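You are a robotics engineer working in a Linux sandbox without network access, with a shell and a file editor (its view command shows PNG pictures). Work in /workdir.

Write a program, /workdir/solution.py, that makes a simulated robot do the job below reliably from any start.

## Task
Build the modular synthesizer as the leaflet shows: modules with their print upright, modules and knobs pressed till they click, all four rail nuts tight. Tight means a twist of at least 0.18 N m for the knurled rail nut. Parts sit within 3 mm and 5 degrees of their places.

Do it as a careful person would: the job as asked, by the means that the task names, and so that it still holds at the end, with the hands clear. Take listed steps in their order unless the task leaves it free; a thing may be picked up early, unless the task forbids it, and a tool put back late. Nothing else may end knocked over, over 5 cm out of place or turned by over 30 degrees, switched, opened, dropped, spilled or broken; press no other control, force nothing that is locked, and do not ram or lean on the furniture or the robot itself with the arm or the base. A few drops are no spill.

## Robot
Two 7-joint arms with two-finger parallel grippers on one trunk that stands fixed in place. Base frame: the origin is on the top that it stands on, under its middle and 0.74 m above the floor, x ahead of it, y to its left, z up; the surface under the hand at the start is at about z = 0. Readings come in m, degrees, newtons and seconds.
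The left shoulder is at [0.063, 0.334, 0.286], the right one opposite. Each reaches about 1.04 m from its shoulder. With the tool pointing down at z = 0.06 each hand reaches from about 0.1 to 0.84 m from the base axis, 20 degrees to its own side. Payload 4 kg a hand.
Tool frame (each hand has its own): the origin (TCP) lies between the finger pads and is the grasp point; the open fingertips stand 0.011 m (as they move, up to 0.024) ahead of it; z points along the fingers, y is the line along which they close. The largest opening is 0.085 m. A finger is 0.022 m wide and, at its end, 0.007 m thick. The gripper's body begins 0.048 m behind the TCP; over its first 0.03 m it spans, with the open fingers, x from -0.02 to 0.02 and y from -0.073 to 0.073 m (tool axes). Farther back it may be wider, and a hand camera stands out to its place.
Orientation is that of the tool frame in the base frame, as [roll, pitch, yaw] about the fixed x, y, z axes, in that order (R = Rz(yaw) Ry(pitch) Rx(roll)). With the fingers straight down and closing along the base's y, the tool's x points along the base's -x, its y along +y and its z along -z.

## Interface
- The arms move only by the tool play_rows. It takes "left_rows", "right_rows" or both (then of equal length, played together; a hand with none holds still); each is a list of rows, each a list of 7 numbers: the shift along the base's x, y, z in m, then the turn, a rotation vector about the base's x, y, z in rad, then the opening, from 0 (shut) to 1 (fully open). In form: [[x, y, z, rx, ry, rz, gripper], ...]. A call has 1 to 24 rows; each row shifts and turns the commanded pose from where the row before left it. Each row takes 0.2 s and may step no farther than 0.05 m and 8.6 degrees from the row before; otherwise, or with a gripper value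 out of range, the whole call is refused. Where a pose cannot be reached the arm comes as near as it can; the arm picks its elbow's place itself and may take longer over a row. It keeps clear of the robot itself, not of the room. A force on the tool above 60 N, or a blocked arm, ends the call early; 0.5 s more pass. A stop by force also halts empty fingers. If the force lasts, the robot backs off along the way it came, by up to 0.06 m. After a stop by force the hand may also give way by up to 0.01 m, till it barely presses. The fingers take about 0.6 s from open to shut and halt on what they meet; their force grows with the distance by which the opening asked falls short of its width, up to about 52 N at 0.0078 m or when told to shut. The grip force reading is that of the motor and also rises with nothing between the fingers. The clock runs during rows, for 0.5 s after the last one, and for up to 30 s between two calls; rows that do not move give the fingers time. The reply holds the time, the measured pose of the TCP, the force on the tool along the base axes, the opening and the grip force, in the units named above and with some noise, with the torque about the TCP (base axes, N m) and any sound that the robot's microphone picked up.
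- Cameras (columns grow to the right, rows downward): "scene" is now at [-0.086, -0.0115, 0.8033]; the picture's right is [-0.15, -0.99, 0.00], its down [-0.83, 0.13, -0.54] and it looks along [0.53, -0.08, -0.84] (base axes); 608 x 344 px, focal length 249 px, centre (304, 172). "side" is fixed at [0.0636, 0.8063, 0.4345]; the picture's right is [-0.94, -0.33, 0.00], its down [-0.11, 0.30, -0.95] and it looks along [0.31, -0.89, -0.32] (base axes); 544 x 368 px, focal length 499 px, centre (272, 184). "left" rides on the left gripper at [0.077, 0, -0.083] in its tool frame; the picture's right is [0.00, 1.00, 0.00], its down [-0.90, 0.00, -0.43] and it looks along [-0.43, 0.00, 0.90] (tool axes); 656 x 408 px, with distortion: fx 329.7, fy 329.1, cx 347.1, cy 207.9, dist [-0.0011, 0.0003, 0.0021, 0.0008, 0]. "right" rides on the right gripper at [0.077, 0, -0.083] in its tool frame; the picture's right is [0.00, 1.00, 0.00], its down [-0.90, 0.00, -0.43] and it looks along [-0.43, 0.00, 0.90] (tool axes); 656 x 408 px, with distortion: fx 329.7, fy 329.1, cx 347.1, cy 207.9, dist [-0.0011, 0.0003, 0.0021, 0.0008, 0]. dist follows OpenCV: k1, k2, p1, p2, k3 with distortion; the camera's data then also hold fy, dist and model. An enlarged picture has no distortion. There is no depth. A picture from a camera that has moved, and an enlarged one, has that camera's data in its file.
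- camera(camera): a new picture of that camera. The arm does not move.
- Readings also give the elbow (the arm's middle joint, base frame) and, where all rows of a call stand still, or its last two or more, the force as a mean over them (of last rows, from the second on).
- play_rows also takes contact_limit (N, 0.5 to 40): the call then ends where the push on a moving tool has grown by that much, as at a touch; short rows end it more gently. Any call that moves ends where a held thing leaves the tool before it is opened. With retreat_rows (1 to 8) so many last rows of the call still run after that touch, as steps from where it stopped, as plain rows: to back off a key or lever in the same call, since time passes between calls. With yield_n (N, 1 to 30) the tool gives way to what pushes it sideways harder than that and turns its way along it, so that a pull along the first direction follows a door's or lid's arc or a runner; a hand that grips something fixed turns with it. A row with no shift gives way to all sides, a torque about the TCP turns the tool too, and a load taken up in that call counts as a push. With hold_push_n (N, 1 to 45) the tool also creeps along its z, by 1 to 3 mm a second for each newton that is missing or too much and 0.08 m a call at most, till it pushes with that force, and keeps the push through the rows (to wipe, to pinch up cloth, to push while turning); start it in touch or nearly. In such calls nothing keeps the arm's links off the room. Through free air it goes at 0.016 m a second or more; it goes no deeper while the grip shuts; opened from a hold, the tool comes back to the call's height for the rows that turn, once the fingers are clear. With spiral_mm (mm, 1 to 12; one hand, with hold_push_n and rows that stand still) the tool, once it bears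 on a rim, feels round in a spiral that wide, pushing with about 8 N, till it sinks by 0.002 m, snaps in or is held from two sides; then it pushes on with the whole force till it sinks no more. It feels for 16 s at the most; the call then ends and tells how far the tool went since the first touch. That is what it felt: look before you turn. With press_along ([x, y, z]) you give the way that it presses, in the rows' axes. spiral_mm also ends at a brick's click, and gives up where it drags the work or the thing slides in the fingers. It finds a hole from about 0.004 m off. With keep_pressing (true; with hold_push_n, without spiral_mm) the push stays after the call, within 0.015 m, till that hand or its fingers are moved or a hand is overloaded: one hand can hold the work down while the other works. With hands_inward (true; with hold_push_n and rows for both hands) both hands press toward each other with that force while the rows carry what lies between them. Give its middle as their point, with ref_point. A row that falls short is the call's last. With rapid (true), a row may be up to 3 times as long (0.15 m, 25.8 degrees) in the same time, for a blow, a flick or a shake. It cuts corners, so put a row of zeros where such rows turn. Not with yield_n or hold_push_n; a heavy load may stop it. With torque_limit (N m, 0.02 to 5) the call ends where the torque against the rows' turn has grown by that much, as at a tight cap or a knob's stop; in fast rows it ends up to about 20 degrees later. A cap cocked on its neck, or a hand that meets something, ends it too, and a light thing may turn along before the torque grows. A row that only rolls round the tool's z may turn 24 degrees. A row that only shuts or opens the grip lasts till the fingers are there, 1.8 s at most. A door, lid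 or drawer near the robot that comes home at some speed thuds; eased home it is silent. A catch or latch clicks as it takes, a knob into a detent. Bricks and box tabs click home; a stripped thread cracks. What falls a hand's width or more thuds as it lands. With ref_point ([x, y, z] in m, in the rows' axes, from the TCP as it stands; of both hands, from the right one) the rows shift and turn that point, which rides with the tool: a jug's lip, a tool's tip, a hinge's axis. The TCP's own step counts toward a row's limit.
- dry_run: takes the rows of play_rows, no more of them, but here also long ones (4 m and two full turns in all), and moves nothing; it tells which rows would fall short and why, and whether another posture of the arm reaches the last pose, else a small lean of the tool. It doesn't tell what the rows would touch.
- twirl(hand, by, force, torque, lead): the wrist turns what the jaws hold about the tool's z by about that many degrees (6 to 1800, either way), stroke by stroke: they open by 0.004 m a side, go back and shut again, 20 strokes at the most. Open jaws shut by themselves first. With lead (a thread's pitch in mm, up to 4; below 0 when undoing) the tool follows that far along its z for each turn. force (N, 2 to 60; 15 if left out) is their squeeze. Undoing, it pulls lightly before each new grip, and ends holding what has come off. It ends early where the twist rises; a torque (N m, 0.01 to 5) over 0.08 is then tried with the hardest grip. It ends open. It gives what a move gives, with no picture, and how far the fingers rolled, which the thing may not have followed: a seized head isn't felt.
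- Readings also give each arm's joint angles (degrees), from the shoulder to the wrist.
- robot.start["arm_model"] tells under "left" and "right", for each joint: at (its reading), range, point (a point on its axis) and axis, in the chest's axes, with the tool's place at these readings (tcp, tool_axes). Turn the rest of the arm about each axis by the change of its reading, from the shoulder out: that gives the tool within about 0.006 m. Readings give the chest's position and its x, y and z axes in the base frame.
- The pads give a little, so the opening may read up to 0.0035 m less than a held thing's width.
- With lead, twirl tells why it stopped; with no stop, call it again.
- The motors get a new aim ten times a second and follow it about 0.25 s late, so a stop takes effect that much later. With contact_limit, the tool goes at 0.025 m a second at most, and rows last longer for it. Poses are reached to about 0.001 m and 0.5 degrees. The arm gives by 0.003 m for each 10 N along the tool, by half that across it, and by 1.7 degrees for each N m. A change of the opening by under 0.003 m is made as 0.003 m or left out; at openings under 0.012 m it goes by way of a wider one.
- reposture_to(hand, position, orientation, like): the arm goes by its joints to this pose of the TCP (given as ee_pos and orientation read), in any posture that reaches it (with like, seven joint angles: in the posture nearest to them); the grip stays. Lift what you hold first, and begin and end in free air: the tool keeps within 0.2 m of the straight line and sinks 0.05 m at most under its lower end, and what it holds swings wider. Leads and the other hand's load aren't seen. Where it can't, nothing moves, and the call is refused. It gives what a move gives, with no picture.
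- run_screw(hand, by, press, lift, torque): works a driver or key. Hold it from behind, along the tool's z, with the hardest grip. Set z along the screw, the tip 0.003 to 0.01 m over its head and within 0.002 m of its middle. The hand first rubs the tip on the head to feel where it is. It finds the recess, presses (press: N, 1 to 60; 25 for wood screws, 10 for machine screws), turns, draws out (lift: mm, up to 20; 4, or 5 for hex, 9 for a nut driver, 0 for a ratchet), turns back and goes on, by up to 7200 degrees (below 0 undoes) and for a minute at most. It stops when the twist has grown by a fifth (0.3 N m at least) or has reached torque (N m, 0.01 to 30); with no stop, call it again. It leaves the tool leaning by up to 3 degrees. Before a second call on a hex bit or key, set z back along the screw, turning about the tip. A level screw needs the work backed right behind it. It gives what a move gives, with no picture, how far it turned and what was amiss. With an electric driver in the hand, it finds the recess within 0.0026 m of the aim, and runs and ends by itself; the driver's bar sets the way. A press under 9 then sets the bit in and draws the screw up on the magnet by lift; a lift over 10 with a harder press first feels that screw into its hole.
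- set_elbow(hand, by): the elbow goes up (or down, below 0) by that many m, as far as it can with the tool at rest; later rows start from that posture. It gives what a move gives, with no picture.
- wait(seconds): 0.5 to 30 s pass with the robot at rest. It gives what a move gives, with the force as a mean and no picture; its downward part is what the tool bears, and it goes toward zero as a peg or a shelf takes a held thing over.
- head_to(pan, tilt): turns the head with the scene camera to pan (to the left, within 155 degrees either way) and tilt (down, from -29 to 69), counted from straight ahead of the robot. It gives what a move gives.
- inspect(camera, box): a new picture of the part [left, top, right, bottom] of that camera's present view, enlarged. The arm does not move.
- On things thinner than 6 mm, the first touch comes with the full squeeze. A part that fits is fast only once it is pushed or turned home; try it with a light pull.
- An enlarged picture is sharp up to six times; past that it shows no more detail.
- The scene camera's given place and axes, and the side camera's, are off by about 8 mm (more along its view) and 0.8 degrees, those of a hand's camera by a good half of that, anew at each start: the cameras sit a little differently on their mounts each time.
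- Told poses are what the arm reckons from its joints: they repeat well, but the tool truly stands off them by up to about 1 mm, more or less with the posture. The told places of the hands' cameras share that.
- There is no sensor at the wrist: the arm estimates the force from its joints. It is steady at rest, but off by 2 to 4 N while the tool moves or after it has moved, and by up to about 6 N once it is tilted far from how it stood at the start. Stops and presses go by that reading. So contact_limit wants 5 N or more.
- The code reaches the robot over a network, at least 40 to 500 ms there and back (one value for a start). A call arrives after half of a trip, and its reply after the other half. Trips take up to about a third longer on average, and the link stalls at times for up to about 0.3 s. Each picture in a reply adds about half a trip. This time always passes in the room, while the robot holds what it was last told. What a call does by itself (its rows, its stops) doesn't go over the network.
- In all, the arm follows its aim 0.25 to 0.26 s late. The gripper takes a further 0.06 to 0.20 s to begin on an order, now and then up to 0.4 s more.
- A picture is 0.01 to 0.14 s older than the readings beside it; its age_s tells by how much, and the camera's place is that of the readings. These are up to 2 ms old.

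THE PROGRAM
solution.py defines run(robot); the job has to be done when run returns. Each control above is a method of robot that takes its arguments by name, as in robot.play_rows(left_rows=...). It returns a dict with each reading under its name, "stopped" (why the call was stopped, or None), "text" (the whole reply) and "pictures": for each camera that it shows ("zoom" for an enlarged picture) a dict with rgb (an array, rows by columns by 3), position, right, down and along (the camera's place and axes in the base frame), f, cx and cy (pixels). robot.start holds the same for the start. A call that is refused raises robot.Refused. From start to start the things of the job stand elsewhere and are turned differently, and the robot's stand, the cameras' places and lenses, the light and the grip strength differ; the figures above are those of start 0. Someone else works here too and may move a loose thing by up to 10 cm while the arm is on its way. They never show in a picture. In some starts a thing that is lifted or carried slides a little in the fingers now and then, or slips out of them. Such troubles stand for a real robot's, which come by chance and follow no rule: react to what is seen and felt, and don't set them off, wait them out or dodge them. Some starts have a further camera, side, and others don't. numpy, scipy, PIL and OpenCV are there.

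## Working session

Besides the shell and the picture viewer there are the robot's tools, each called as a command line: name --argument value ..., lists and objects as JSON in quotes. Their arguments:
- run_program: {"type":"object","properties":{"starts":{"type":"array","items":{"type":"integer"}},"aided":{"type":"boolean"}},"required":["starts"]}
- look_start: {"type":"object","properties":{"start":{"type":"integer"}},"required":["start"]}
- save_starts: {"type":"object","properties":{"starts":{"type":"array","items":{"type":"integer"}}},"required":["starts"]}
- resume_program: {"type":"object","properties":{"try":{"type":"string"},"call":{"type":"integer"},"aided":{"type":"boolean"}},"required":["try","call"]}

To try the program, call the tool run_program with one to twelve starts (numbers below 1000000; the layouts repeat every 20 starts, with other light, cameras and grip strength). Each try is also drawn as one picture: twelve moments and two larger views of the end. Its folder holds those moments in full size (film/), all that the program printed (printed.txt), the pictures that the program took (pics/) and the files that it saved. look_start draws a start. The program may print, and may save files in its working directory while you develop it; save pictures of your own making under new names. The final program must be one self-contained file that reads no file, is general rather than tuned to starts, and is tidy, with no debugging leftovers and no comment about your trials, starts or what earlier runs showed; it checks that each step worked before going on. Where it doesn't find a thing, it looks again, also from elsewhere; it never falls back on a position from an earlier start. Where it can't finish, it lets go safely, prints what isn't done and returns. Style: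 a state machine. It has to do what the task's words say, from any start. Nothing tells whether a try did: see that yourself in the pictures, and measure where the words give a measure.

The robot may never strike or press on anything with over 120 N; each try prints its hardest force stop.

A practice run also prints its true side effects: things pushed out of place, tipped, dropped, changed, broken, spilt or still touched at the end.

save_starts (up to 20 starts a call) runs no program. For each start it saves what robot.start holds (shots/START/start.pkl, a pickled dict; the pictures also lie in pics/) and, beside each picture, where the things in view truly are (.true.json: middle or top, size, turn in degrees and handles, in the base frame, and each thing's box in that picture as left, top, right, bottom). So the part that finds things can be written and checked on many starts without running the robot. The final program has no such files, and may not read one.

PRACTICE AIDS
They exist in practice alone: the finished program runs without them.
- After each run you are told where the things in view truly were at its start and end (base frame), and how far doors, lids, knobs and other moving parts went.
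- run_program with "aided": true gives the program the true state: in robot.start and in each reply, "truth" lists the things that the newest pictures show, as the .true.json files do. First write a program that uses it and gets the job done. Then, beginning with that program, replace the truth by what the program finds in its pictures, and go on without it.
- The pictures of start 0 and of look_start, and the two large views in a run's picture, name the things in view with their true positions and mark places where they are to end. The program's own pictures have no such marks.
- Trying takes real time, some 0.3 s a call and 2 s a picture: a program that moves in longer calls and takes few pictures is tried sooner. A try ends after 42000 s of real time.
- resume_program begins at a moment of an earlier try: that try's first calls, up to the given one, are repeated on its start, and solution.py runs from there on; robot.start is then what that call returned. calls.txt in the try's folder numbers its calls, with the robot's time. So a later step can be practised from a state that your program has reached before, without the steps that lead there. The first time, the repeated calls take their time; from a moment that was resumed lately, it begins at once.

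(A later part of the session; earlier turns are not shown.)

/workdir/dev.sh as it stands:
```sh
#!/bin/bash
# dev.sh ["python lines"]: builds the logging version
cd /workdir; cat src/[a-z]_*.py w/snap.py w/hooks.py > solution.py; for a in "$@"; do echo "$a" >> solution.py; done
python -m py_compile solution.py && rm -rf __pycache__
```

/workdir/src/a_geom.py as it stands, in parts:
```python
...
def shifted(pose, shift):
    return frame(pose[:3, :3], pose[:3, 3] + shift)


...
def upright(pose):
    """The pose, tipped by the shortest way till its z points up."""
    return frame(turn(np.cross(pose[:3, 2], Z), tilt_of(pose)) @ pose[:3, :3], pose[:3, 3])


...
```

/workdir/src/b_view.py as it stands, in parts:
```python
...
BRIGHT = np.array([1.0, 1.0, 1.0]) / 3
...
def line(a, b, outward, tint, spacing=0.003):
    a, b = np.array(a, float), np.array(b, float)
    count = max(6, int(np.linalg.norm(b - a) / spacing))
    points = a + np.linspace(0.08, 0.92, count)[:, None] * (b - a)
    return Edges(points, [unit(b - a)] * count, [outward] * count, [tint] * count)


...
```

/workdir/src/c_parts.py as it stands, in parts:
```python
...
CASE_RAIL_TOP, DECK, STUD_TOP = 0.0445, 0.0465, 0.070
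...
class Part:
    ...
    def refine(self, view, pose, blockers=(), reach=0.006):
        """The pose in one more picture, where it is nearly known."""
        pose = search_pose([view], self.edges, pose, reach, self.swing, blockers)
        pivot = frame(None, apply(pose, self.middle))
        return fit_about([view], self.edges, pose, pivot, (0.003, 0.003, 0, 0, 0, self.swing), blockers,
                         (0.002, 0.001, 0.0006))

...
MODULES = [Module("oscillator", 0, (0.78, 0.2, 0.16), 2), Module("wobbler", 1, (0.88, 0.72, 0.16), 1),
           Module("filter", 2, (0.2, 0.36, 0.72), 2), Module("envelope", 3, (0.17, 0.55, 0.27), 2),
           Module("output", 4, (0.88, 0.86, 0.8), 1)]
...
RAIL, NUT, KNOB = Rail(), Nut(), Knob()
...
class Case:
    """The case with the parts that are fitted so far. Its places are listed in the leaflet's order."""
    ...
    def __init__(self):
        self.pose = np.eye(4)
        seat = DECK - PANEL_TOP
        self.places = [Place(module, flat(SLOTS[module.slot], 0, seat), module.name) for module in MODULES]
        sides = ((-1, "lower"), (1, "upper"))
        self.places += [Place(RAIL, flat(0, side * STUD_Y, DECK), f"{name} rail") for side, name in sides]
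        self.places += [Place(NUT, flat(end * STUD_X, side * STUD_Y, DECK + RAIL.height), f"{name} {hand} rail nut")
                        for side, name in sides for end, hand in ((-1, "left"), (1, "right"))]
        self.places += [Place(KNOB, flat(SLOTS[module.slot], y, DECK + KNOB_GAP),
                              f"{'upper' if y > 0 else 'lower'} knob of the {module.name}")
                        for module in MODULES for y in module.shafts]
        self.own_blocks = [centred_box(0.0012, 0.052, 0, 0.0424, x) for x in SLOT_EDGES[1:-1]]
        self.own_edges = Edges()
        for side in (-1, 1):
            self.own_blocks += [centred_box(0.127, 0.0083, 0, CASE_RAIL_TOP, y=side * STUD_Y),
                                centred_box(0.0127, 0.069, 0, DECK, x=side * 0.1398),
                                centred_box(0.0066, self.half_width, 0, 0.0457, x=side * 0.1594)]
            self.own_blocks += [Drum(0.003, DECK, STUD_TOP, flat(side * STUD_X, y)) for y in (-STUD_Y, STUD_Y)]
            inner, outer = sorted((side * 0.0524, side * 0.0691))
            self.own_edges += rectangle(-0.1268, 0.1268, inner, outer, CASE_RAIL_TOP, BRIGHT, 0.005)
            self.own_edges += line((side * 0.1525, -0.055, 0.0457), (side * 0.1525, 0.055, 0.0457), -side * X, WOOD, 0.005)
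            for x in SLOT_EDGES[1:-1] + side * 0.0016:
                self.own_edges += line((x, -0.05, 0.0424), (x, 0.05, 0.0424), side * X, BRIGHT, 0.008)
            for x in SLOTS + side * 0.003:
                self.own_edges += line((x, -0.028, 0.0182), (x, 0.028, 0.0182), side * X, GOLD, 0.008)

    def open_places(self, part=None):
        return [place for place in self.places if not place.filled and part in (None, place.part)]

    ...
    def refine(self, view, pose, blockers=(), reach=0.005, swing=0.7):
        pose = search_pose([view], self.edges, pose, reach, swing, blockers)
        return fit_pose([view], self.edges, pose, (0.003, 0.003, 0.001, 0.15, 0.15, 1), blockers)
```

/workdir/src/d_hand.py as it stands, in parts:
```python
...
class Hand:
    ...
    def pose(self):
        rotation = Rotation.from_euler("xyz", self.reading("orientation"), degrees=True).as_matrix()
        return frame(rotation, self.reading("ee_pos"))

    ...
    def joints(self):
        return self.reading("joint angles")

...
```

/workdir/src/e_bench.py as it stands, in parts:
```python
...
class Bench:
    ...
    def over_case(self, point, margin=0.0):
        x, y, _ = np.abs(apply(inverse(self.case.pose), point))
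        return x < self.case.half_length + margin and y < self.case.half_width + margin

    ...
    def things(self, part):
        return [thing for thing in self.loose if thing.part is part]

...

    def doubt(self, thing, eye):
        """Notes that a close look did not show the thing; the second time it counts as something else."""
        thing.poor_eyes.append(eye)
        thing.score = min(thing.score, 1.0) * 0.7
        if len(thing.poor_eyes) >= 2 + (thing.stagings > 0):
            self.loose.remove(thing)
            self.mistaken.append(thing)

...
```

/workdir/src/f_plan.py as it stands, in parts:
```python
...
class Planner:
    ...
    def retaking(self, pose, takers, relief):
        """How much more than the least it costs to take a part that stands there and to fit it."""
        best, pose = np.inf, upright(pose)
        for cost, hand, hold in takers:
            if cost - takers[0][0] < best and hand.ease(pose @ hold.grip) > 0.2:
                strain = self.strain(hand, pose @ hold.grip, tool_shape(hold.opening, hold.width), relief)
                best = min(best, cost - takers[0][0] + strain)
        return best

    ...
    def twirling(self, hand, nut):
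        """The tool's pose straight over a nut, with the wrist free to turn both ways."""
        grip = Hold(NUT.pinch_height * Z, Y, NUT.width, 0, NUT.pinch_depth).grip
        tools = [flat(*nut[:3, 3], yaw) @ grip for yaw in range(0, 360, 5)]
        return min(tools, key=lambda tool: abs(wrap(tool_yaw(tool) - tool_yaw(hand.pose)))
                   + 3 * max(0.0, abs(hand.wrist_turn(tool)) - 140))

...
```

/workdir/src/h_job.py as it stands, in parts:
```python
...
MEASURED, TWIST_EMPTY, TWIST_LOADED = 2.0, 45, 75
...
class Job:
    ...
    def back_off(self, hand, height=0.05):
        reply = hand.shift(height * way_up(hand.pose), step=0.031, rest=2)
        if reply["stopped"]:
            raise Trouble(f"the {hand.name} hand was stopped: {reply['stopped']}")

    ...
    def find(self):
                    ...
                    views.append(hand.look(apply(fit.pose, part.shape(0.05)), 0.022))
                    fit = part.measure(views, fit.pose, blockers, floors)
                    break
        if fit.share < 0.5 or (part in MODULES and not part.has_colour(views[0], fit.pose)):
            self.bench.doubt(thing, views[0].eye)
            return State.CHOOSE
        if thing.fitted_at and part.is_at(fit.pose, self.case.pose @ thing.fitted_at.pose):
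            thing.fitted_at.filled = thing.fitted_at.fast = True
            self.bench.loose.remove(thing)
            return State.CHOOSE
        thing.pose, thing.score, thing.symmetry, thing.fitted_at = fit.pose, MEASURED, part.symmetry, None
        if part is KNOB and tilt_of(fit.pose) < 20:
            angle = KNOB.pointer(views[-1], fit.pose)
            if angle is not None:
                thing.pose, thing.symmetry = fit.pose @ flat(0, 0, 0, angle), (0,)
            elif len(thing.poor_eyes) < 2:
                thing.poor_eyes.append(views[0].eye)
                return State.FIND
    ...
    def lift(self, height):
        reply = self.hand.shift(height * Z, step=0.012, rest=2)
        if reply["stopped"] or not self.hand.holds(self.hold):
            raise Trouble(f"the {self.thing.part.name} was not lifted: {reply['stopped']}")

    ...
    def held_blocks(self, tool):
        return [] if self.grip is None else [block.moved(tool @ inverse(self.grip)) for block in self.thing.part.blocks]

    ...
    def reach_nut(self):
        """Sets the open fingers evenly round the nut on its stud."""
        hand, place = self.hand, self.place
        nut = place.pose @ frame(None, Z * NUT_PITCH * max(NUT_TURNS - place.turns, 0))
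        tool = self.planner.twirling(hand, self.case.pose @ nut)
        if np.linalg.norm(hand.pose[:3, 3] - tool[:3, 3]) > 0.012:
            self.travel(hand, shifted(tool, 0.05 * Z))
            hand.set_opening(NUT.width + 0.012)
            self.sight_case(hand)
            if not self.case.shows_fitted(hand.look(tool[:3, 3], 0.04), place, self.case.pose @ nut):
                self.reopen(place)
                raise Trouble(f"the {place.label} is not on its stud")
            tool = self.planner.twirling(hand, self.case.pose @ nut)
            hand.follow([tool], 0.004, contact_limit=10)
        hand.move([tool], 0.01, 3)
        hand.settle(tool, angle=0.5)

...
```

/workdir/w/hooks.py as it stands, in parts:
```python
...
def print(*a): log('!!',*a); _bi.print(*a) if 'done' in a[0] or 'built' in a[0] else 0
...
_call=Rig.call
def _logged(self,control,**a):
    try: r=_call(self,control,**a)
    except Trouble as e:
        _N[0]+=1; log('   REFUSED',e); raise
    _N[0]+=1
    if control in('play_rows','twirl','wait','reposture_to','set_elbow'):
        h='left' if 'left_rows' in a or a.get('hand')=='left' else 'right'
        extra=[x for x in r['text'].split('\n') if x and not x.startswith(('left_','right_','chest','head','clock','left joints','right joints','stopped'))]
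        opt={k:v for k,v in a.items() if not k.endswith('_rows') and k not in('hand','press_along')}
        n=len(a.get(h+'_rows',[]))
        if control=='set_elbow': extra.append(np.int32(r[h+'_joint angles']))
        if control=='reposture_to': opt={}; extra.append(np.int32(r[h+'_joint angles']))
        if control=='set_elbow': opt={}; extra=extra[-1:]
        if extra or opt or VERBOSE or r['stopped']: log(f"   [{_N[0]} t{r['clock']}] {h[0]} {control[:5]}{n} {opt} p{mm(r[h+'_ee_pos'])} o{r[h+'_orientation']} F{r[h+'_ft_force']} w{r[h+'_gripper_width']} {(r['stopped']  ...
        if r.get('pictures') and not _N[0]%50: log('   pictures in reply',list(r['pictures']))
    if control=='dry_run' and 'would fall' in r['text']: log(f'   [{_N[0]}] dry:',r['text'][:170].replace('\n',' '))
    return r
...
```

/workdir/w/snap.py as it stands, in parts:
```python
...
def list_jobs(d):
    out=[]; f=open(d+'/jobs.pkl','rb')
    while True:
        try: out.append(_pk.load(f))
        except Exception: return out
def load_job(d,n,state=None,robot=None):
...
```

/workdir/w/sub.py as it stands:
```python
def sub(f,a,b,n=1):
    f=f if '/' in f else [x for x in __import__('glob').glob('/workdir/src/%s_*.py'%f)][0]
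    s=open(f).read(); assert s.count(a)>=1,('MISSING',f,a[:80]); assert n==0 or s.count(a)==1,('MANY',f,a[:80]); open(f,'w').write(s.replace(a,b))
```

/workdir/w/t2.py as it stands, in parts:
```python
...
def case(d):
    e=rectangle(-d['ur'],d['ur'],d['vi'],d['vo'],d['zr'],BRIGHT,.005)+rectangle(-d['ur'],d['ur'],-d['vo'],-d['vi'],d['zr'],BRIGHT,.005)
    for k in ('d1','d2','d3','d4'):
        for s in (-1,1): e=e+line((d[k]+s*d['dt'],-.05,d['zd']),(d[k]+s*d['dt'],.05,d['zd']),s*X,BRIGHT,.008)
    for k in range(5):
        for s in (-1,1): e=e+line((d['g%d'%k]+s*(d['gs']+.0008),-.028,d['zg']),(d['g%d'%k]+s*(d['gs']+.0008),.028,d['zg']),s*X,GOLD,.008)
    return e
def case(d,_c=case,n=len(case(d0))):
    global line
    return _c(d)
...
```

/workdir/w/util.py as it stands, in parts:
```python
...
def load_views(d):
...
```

View /workdir/w/a.png

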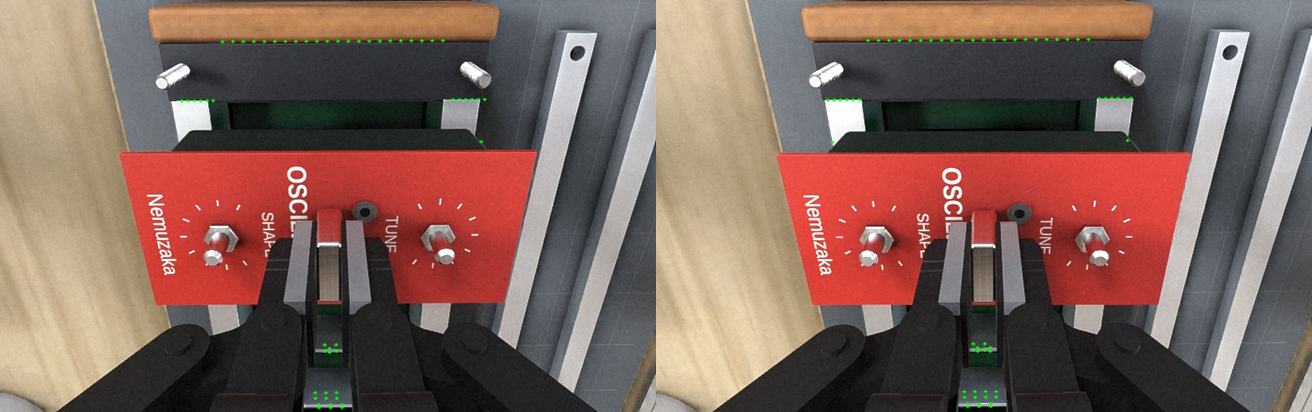

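```bash
cd /workdir/w && cat > e.py <<'E'
exec(open('sub.py').read())
sub('c','''            self.own_edges += line((side * 0.1525, -0.055''','''            for x, (y, outward) in itertools.product((-0.116, 0.116), ((inner, -Y), (outer, Y))):
                self.own_edges += line((x - 0.011, y, CASE_RAIL_TOP), (x + 0.011, y, CASE_RAIL_TOP), outward, BRIGHT)
            self.own_edges += line((side * 0.1525, -0.055''')
sub('f','''        best, pose = np.inf, upright(pose)
''','''        best, pose = (np.inf if takers else 0.0), upright(pose)
''')
sub('h','''        self.bench.loose.remove(thing)
        self.lift(0.035)''','''        self.bench.take_out(thing)
        self.lift(0.035)''')
sub('e','''    def doubt(self, thing, eye):''','''    def take_out(self, thing):
        """Notes that a thing is in the hand; doubtful ones on the case are forgotten where they would be too many."""
        self.loose.remove(thing)
        others = sorted(self.things(thing.part), key=lambda other: -other.score)
        for other in others[len(self.case.open_places(thing.part)) - 1:]:
            if self.over_case(other.middle):
                self.loose.remove(other)

    def doubt(self, thing, eye):''')
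E
python e.py; cd /workdir && cat > w/t.py <<'E'
exec(open('w/util.py').read())
E0=Case().own_edges
for s in (40,41,42,44,45,46,49,50,51):
    d='runs/017_start%d'%s; V=load_views(d); out=[]
    for j in list_jobs(d):
        if j[1]!='SEAT': continue
        job,st,_=load_job(d,j[0],'SEAT')
        if job.thing.part not in MODULES+[RAIL]: continue
        v=V[j[0]]; job.case.own_edges=E0
        F=[job.case.refine(v,shifted(job.case.pose,np.array(x)),job.held_blocks(v.tool)) for x in ((.003,.002,0),(-.003,-.002,0))]
        out.append('%.1f/%.1f d%.2f'%(*[1000*np.linalg.norm((f.pose-job.case.pose)[:2,3]) for f in F],F[0].doubt*1000))
    print(s,' | '.join(out))
E
python w/t.py
```

```text
40 0.0/0.0 d0.12 | 0.0/0.0 d0.10 | 0.0/0.0 d0.13 | 0.0/0.0 d0.15 | 0.0/0.0 d0.20 | 0.1/0.1 d0.14 | 0.1/0.1 d0.17
41 0.0/0.0 d0.11 | 0.0/0.0 d0.17 | 0.0/0.0 d0.15 | 0.0/0.0 d0.15 | 0.1/0.1 d0.24 | 0.1/0.1 d0.15 | 0.1/0.1 d0.17
42 0.5/0.5 d0.27 | 0.0/0.0 d0.10 | 0.0/0.0 d0.13 | 0.0/0.0 d0.18 | 0.1/0.1 d0.23 | 0.1/0.1 d0.16 | 0.1/0.1 d0.17
44 0.0/0.0 d0.12 | 0.0/0.0 d0.10 | 0.0/0.0 d0.15 | 0.0/0.0 d0.17 | 0.0/0.0 d0.11 | 0.1/0.1 d0.17 | 0.1/0.1 d0.17
45 0.0/0.0 d0.10 | 0.0/0.0 d0.09 | 0.0/0.0 d0.14 | 0.0/0.0 d0.13 | 0.1/0.1 d0.16 | 0.1/0.1 d0.15 | 0.1/0.1 d0.18
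46 0.8/0.8 d0.29 | 0.0/0.0 d0.09 | 0.0/0.0 d0.14 | 0.0/0.0 d0.14 | 0.0/0.0 d0.21 | 0.1/0.1 d0.17 | 0.1/0.1 d0.17
49 0.0/0.0 d0.12 | 0.0/0.0 d0.10 | 0.0/0.0 d0.14 | 0.0/0.0 d0.09 | 0.0/0.0 d0.10 | 0.2/0.2 d0.15 | 0.1/0.1 d0.17
50 0.2/0.2 d0.30 | 0.0/0.0 d0.17 | 0.0/0.0 d0.14 | 0.0/0.0 d0.09 | 0.0/0.0 d0.12 | 0.1/0.1 d0.17 | 0.1/0.2 d0.19
51 3.3/3.3 d0.29 | 0.1/0.1 d0.28 | 0.0/0.0 d0.08 | 0.0/0.0 d0.11 | 0.0/0.0 d0.13 | 0.0/0.0 d0.18 | 0.1/0.1 d0.14 | 0.2/0.2 d0.17
```

```bash
cd /workdir/w && cat > e.py <<'E'
exec(open('sub.py').read())
sub('h','''        tool = self.planner.twirling(hand, self.case.pose @ nut)
        if np.linalg.norm(hand.pose[:3, 3] - tool[:3, 3]) > 0.012:
''','''        tool = self.planner.twirling(hand, self.case.pose @ nut)
        if abs(hand.joints[2]) > TWIST_LOADED:
            self.back_off(hand)
        if np.linalg.norm(hand.pose[:3, 3] - tool[:3, 3]) > 0.012:
''')
sub('/workdir/w/hooks.py',"""        if control=='reposture_to': opt={}; extra.append(np.int32(r[h+'_joint angles']))""","""        if control=='reposture_to': opt={}; extra+=[_J0,np.int32(a['like']),np.int32(r[h+'_joint angles'])]""")
sub('/workdir/w/hooks.py',"""    try: r=_call(self,control,**a)
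""","""    if control=='reposture_to': _J0=np.int32(self.readings[a['hand']+'_joint angles'])
    try: r=_call(self,control,**a)
""")
E
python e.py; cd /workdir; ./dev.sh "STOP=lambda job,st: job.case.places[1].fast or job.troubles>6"
```

```text
(no output)
```

run_program --starts '[43,47,48]'

```text
start 43: the program ran to its end; ended at 326 s after 174 calls; force stops 0; side effects: none; picture: runs/019_start43/film.png
truly, at the start (base frame, m): module case middle [0.35, 0.15, 0.046], turned -90.0 degrees; clamp rail middle [0.475, 0.15, 0.017], turned -91.0 degrees; clamp rail middle [0.525, 0.15, 0.017], turned -89.0 degrees; oscillator module middle [0.515, 0.411, 0.035], turned -95.0 degrees; wobbler module middle [0.234, 0.49, 0.035], turned -55.0 degrees; filter module middle [0.428, 0.593, 0.035], turned 104.0 degrees; envelope module middle [0.485, -0.085, 0.035], turned -90.0 degrees; output module middle [0.32, 0.385, 0.035], turned -90.0 degrees; knurled rail nut middle [0.501, -0.309, 0.01], turned 115.0 degrees; knurled rail nut middle [0.557, -0.277, 0.019], turned -44.0 degrees; knurled rail nut middle [0.582, -0.128, 0.019], turned 142.0 degrees; knurled rail nut middle [0.525, -0.15, 0.019], turned -109.0 degrees; module knob middle [0.245, -0.162, 0.02], turned -7.0 degrees; module knob middle [0.2, -0.157, 0.009], turned -76.0 degrees; module knob middle [0.366, -0.102, 0.02], turned -122.0 degrees; module knob middle [0.208, -0.097, 0.009], turned 134.0 degrees
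truly, at the end (base frame, m): module case middle [0.35, 0.15, 0.046], turned -90.0 degrees; clamp rail middle [0.475, 0.15, 0.017], turned -91.0 degrees; clamp rail middle [0.525, 0.15, 0.017], turned -89.0 degrees; oscillator module middle [0.35, 0.246, 0.053], turned -90.0 degrees; wobbler module middle [0.35, 0.196, 0.053], turned -90.0 degrees; filter module middle [0.428, 0.593, 0.035], turned 104.0 degrees; envelope module middle [0.485, -0.085, 0.035], turned -90.0 degrees; output module middle [0.32, 0.385, 0.035], turned -90.0 degrees; knurled rail nut middle [0.501, -0.309, 0.01], turned 115.0 degrees; knurled rail nut middle [0.557, -0.277, 0.019], turned -44.0 degrees; knurled rail nut middle [0.582, -0.128, 0.019], turned 142.0 degrees; knurled rail nut middle [0.525, -0.15, 0.019], turned -109.0 degrees; module knob middle [0.245, -0.162, 0.02], turned -7.0 degrees; module knob middle [0.2, -0.157, 0.009], turned -76.0 degrees; module knob middle [0.366, -0.102, 0.02], turned -122.0 degrees; module knob middle [0.208, -0.097, 0.009], turned 134.0 degrees

start 47: the program ran to its end; ended at 238 s after 148 calls; force stops 0; side effects: none; picture: runs/019_start47/film.png
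truly, at the start (base frame, m): module case middle [0.35, 0.15, 0.046], turned -90.0 degrees; clamp rail middle [0.475, 0.15, 0.017], turned -91.0 degrees; clamp rail middle [0.525, 0.15, 0.017], turned -89.0 degrees; oscillator module middle [0.485, 0.395, 0.035], turned -90.0 degrees; wobbler module middle [0.312, 0.544, 0.035], turned -106.0 degrees; filter module middle [0.52, 0.546, 0.035], turned 60.0 degrees; envelope module middle [0.542, -0.124, 0.035], turned -105.0 degrees; output module middle [0.32, 0.385, 0.035], turned -90.0 degrees; knurled rail nut middle [0.501, -0.222, 0.019], turned -31.0 degrees; knurled rail nut middle [0.49, -0.288, 0.019], turned 58.0 degrees; knurled rail nut middle [0.612, -0.21, 0.013], turned 83.0 degrees; knurled rail nut middle [0.554, -0.198, 0.019], turned -72.0 degrees; module knob middle [0.269, -0.292, 0.02], turned 138.0 degrees; module knob middle [0.209, -0.052, 0.009], turned 128.0 degrees; module knob middle [0.376, -0.272, 0.02], turned 162.0 degrees; module knob middle [0.241, -0.197, 0.02], turned 10.0 degrees
truly, at the end (base frame, m): module case middle [0.35, 0.15, 0.046], turned -90.0 degrees; clamp rail middle [0.475, 0.15, 0.017], turned -91.0 degrees; clamp rail middle [0.525, 0.15, 0.017], turned -89.0 degrees; oscillator module middle [0.35, 0.246, 0.053], turned -90.0 degrees; wobbler module middle [0.35, 0.196, 0.053], turned -90.0 degrees; filter module middle [0.52, 0.546, 0.035], turned 60.0 degrees; envelope module middle [0.542, -0.124, 0.035], turned -105.0 degrees; output module middle [0.32, 0.385, 0.035], turned -90.0 degrees; knurled rail nut middle [0.501, -0.222, 0.019], turned -31.0 degrees; knurled rail nut middle [0.49, -0.288, 0.019], turned 58.0 degrees; knurled rail nut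 middle [0.612, -0.21, 0.013], turned 83.0 degrees; knurled rail nut middle [0.554, -0.198, 0.019], turned -72.0 degrees; module knob middle [0.269, -0.292, 0.02], turned 138.0 degrees; module knob middle [0.209, -0.052, 0.009], turned 128.0 degrees; module knob middle [0.376, -0.272, 0.02], turned 162.0 degrees; module knob middle [0.241, -0.197, 0.02], turned 10.0 degrees

start 48: the program ran to its end; ended at 320 s after 185 calls; force stops 0; side effects: none; picture: runs/019_start48/film.png
truly, at the start (base frame, m): module case middle [0.3, 0.0, 0.046], turned -90.0 degrees; clamp rail middle [0.425, 0.0, 0.017], turned -91.0 degrees; clamp rail middle [0.475, 0.0, 0.017], turned -89.0 degrees; oscillator module middle [0.455, 0.234, 0.035], turned -41.0 degrees; wobbler module middle [0.231, 0.325, 0.035], turned 64.0 degrees; filter module middle [0.437, 0.421, 0.035], turned 58.0 degrees; envelope module middle [0.51, -0.256, 0.035], turned -173.0 degrees; output module middle [0.27, 0.235, 0.035], turned -90.0 degrees; knurled rail nut middle [0.391, -0.37, 0.019], turned 90.0 degrees; knurled rail nut middle [0.464, -0.424, 0.019], turned -162.0 degrees; knurled rail nut middle [0.438, -0.245, 0.019], turned -25.0 degrees; knurled rail nut middle [0.429, -0.313, 0.019], turned -148.0 degrees; module knob middle [0.271, -0.261, 0.02], turned -32.0 degrees; module knob middle [0.366, -0.48, 0.009], turned -8.0 degrees; module knob middle [0.364, -0.42, 0.02], turned 99.0 degrees; module knob middle [0.186, -0.423, 0.02], turned 131.0 degrees
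truly, at the end (base frame, m): module case middle [0.3, 0.0, 0.046], turned -90.0 degrees; clamp rail middle [0.425, 0.0, 0.017], turned -91.0 degrees; clamp rail middle [0.475, 0.0, 0.017], turned -89.0 degrees; oscillator module middle [0.3, 0.096, 0.053], turned -90.0 degrees; wobbler module middle [0.3, 0.046, 0.053], turned -90.0 degrees; filter module middle [0.437, 0.421, 0.035], turned 58.0 degrees; envelope module middle [0.51, -0.256, 0.035], turned -173.0 degrees; output module middle [0.27, 0.235, 0.035], turned -90.0 degrees; knurled rail nut middle [0.391, -0.37, 0.019], turned 90.0 degrees; knurled rail nut middle [0.464, -0.424, 0.019], turned -162.0 degrees; knurled rail nut middle [0.438, -0.245, 0.019], turned -25.0 degrees; knurled rail nut middle [0.429, -0.313, 0.019], turned -148.0 degrees; module knob middle [0.271, -0.261, 0.02], turned -32.0 degrees; module knob middle [0.366, -0.48, 0.009], turned -8.0 degrees; module knob middle [0.364, -0.42, 0.02], turned 99.0 degrees; module knob middle [0.186, -0.423, 0.02], turned 131.0 degrees
```

```bash
cd /workdir; for s in 43 47 48; do echo == $s; grep -e '!!' -e REFUSED -e 'repos' -e 'dry:' -e CHOOSE runs/019_start$s/log.txt | sed -e 's/array//g' -e 's/, dtype=int32//g' -e 's/ o\[.*w0\.[0-9]*//' -e 's/  */ /g' | cut -c1-220; done
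```

```text
== 43
 [41 t81.6] l repos0 {} p[356.5 209.2 186.2] [([ -2, 13, -38, 96, 8, 72, -38]), ([ 21, 10, 0, 119, 0, 49, 68]), ([ 21, 11, 0, 119, 0, 50, 67])]
CHOOSE [82 t143 real 163] r elbow 0.67 j[-26 -25 17 137 -9 51 48]
CHOOSE [123 t232 real 308] l elbow 0.69 j[ 10 13 -5 126 1 39 -107]
== 47
 [41 t70.4] l repos0 {} p[355.1 206.8 185.9] [([ 2, 12, -31, 97, 6, 71, -35]), ([ 22, 10, 0, 119, 0, 49, 67]), ([ 20, 10, -2, 119, 0, 49, 66])]
CHOOSE [82 t121 real 148] r elbow 0.67 j[-24 -26 20 137 -8 51 47]
CHOOSE [117 t190 real 245] l elbow 0.69 j[ 11 13 -5 126 1 40 -107]
== 48
 [6 t17.7] r repos0 {} p[388.0 -325.2 373.0] [([ 93, -22, 63, 101, 19, 88, 147]), ([41, -3, 31, 98, 9, 79, 58]), ([45, -4, 34, 98, 10, 79, 58])]
 [7 t23.1] r repos0 {} p[453.8 -399.4 280.0] [([45, -4, 34, 98, 10, 79, 58]), ([-10, 14, 0, 95, 0, 70, -29]), ([ -8, 14, 2, 95, 0, 70, -29])]
 [84 t135.3] r repos0 {} p[145.7 -557.9 265.3] [([-28, 0, 26, 118, -23, 49, 67]), ([-97, -6, 0, 125, -23, 66, 108]), ([-92, -6, 5, 125, -23, 65, 107])]
CHOOSE [87 t137 real 163] r elbow 0.70 j[-92 -6 5 125 -23 65 108]
 [89 t161.8] r repos0 {} p[486.1 -428.8 273.9] [([-92, -6, 5, 125, -23, 65, 108]), ([-15, 16, 2, 93, -7, 65, 37]), ([-16, 16, 2, 93, -7, 66, 37])]
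 [90 t166.2] r repos0 {} p[405.5 211.6 252.8] [([-16, 16, 2, 93, -7, 66, 37]), ([ 60, 38, 0, 62, 8, 65, -33]), ([ 60, 38, 0, 62, 8, 66, -33])]
CHOOSE [131 t228 real 302] l elbow 0.69 j[ 23 18 -25 120 11 43 33]
```

```bash
cd /workdir; cp -r src bak/src5; ./dev.sh "STOP=lambda job,st: _time.time()-_T0>12000 or job.troubles>25"
```

```text
(no output)
```

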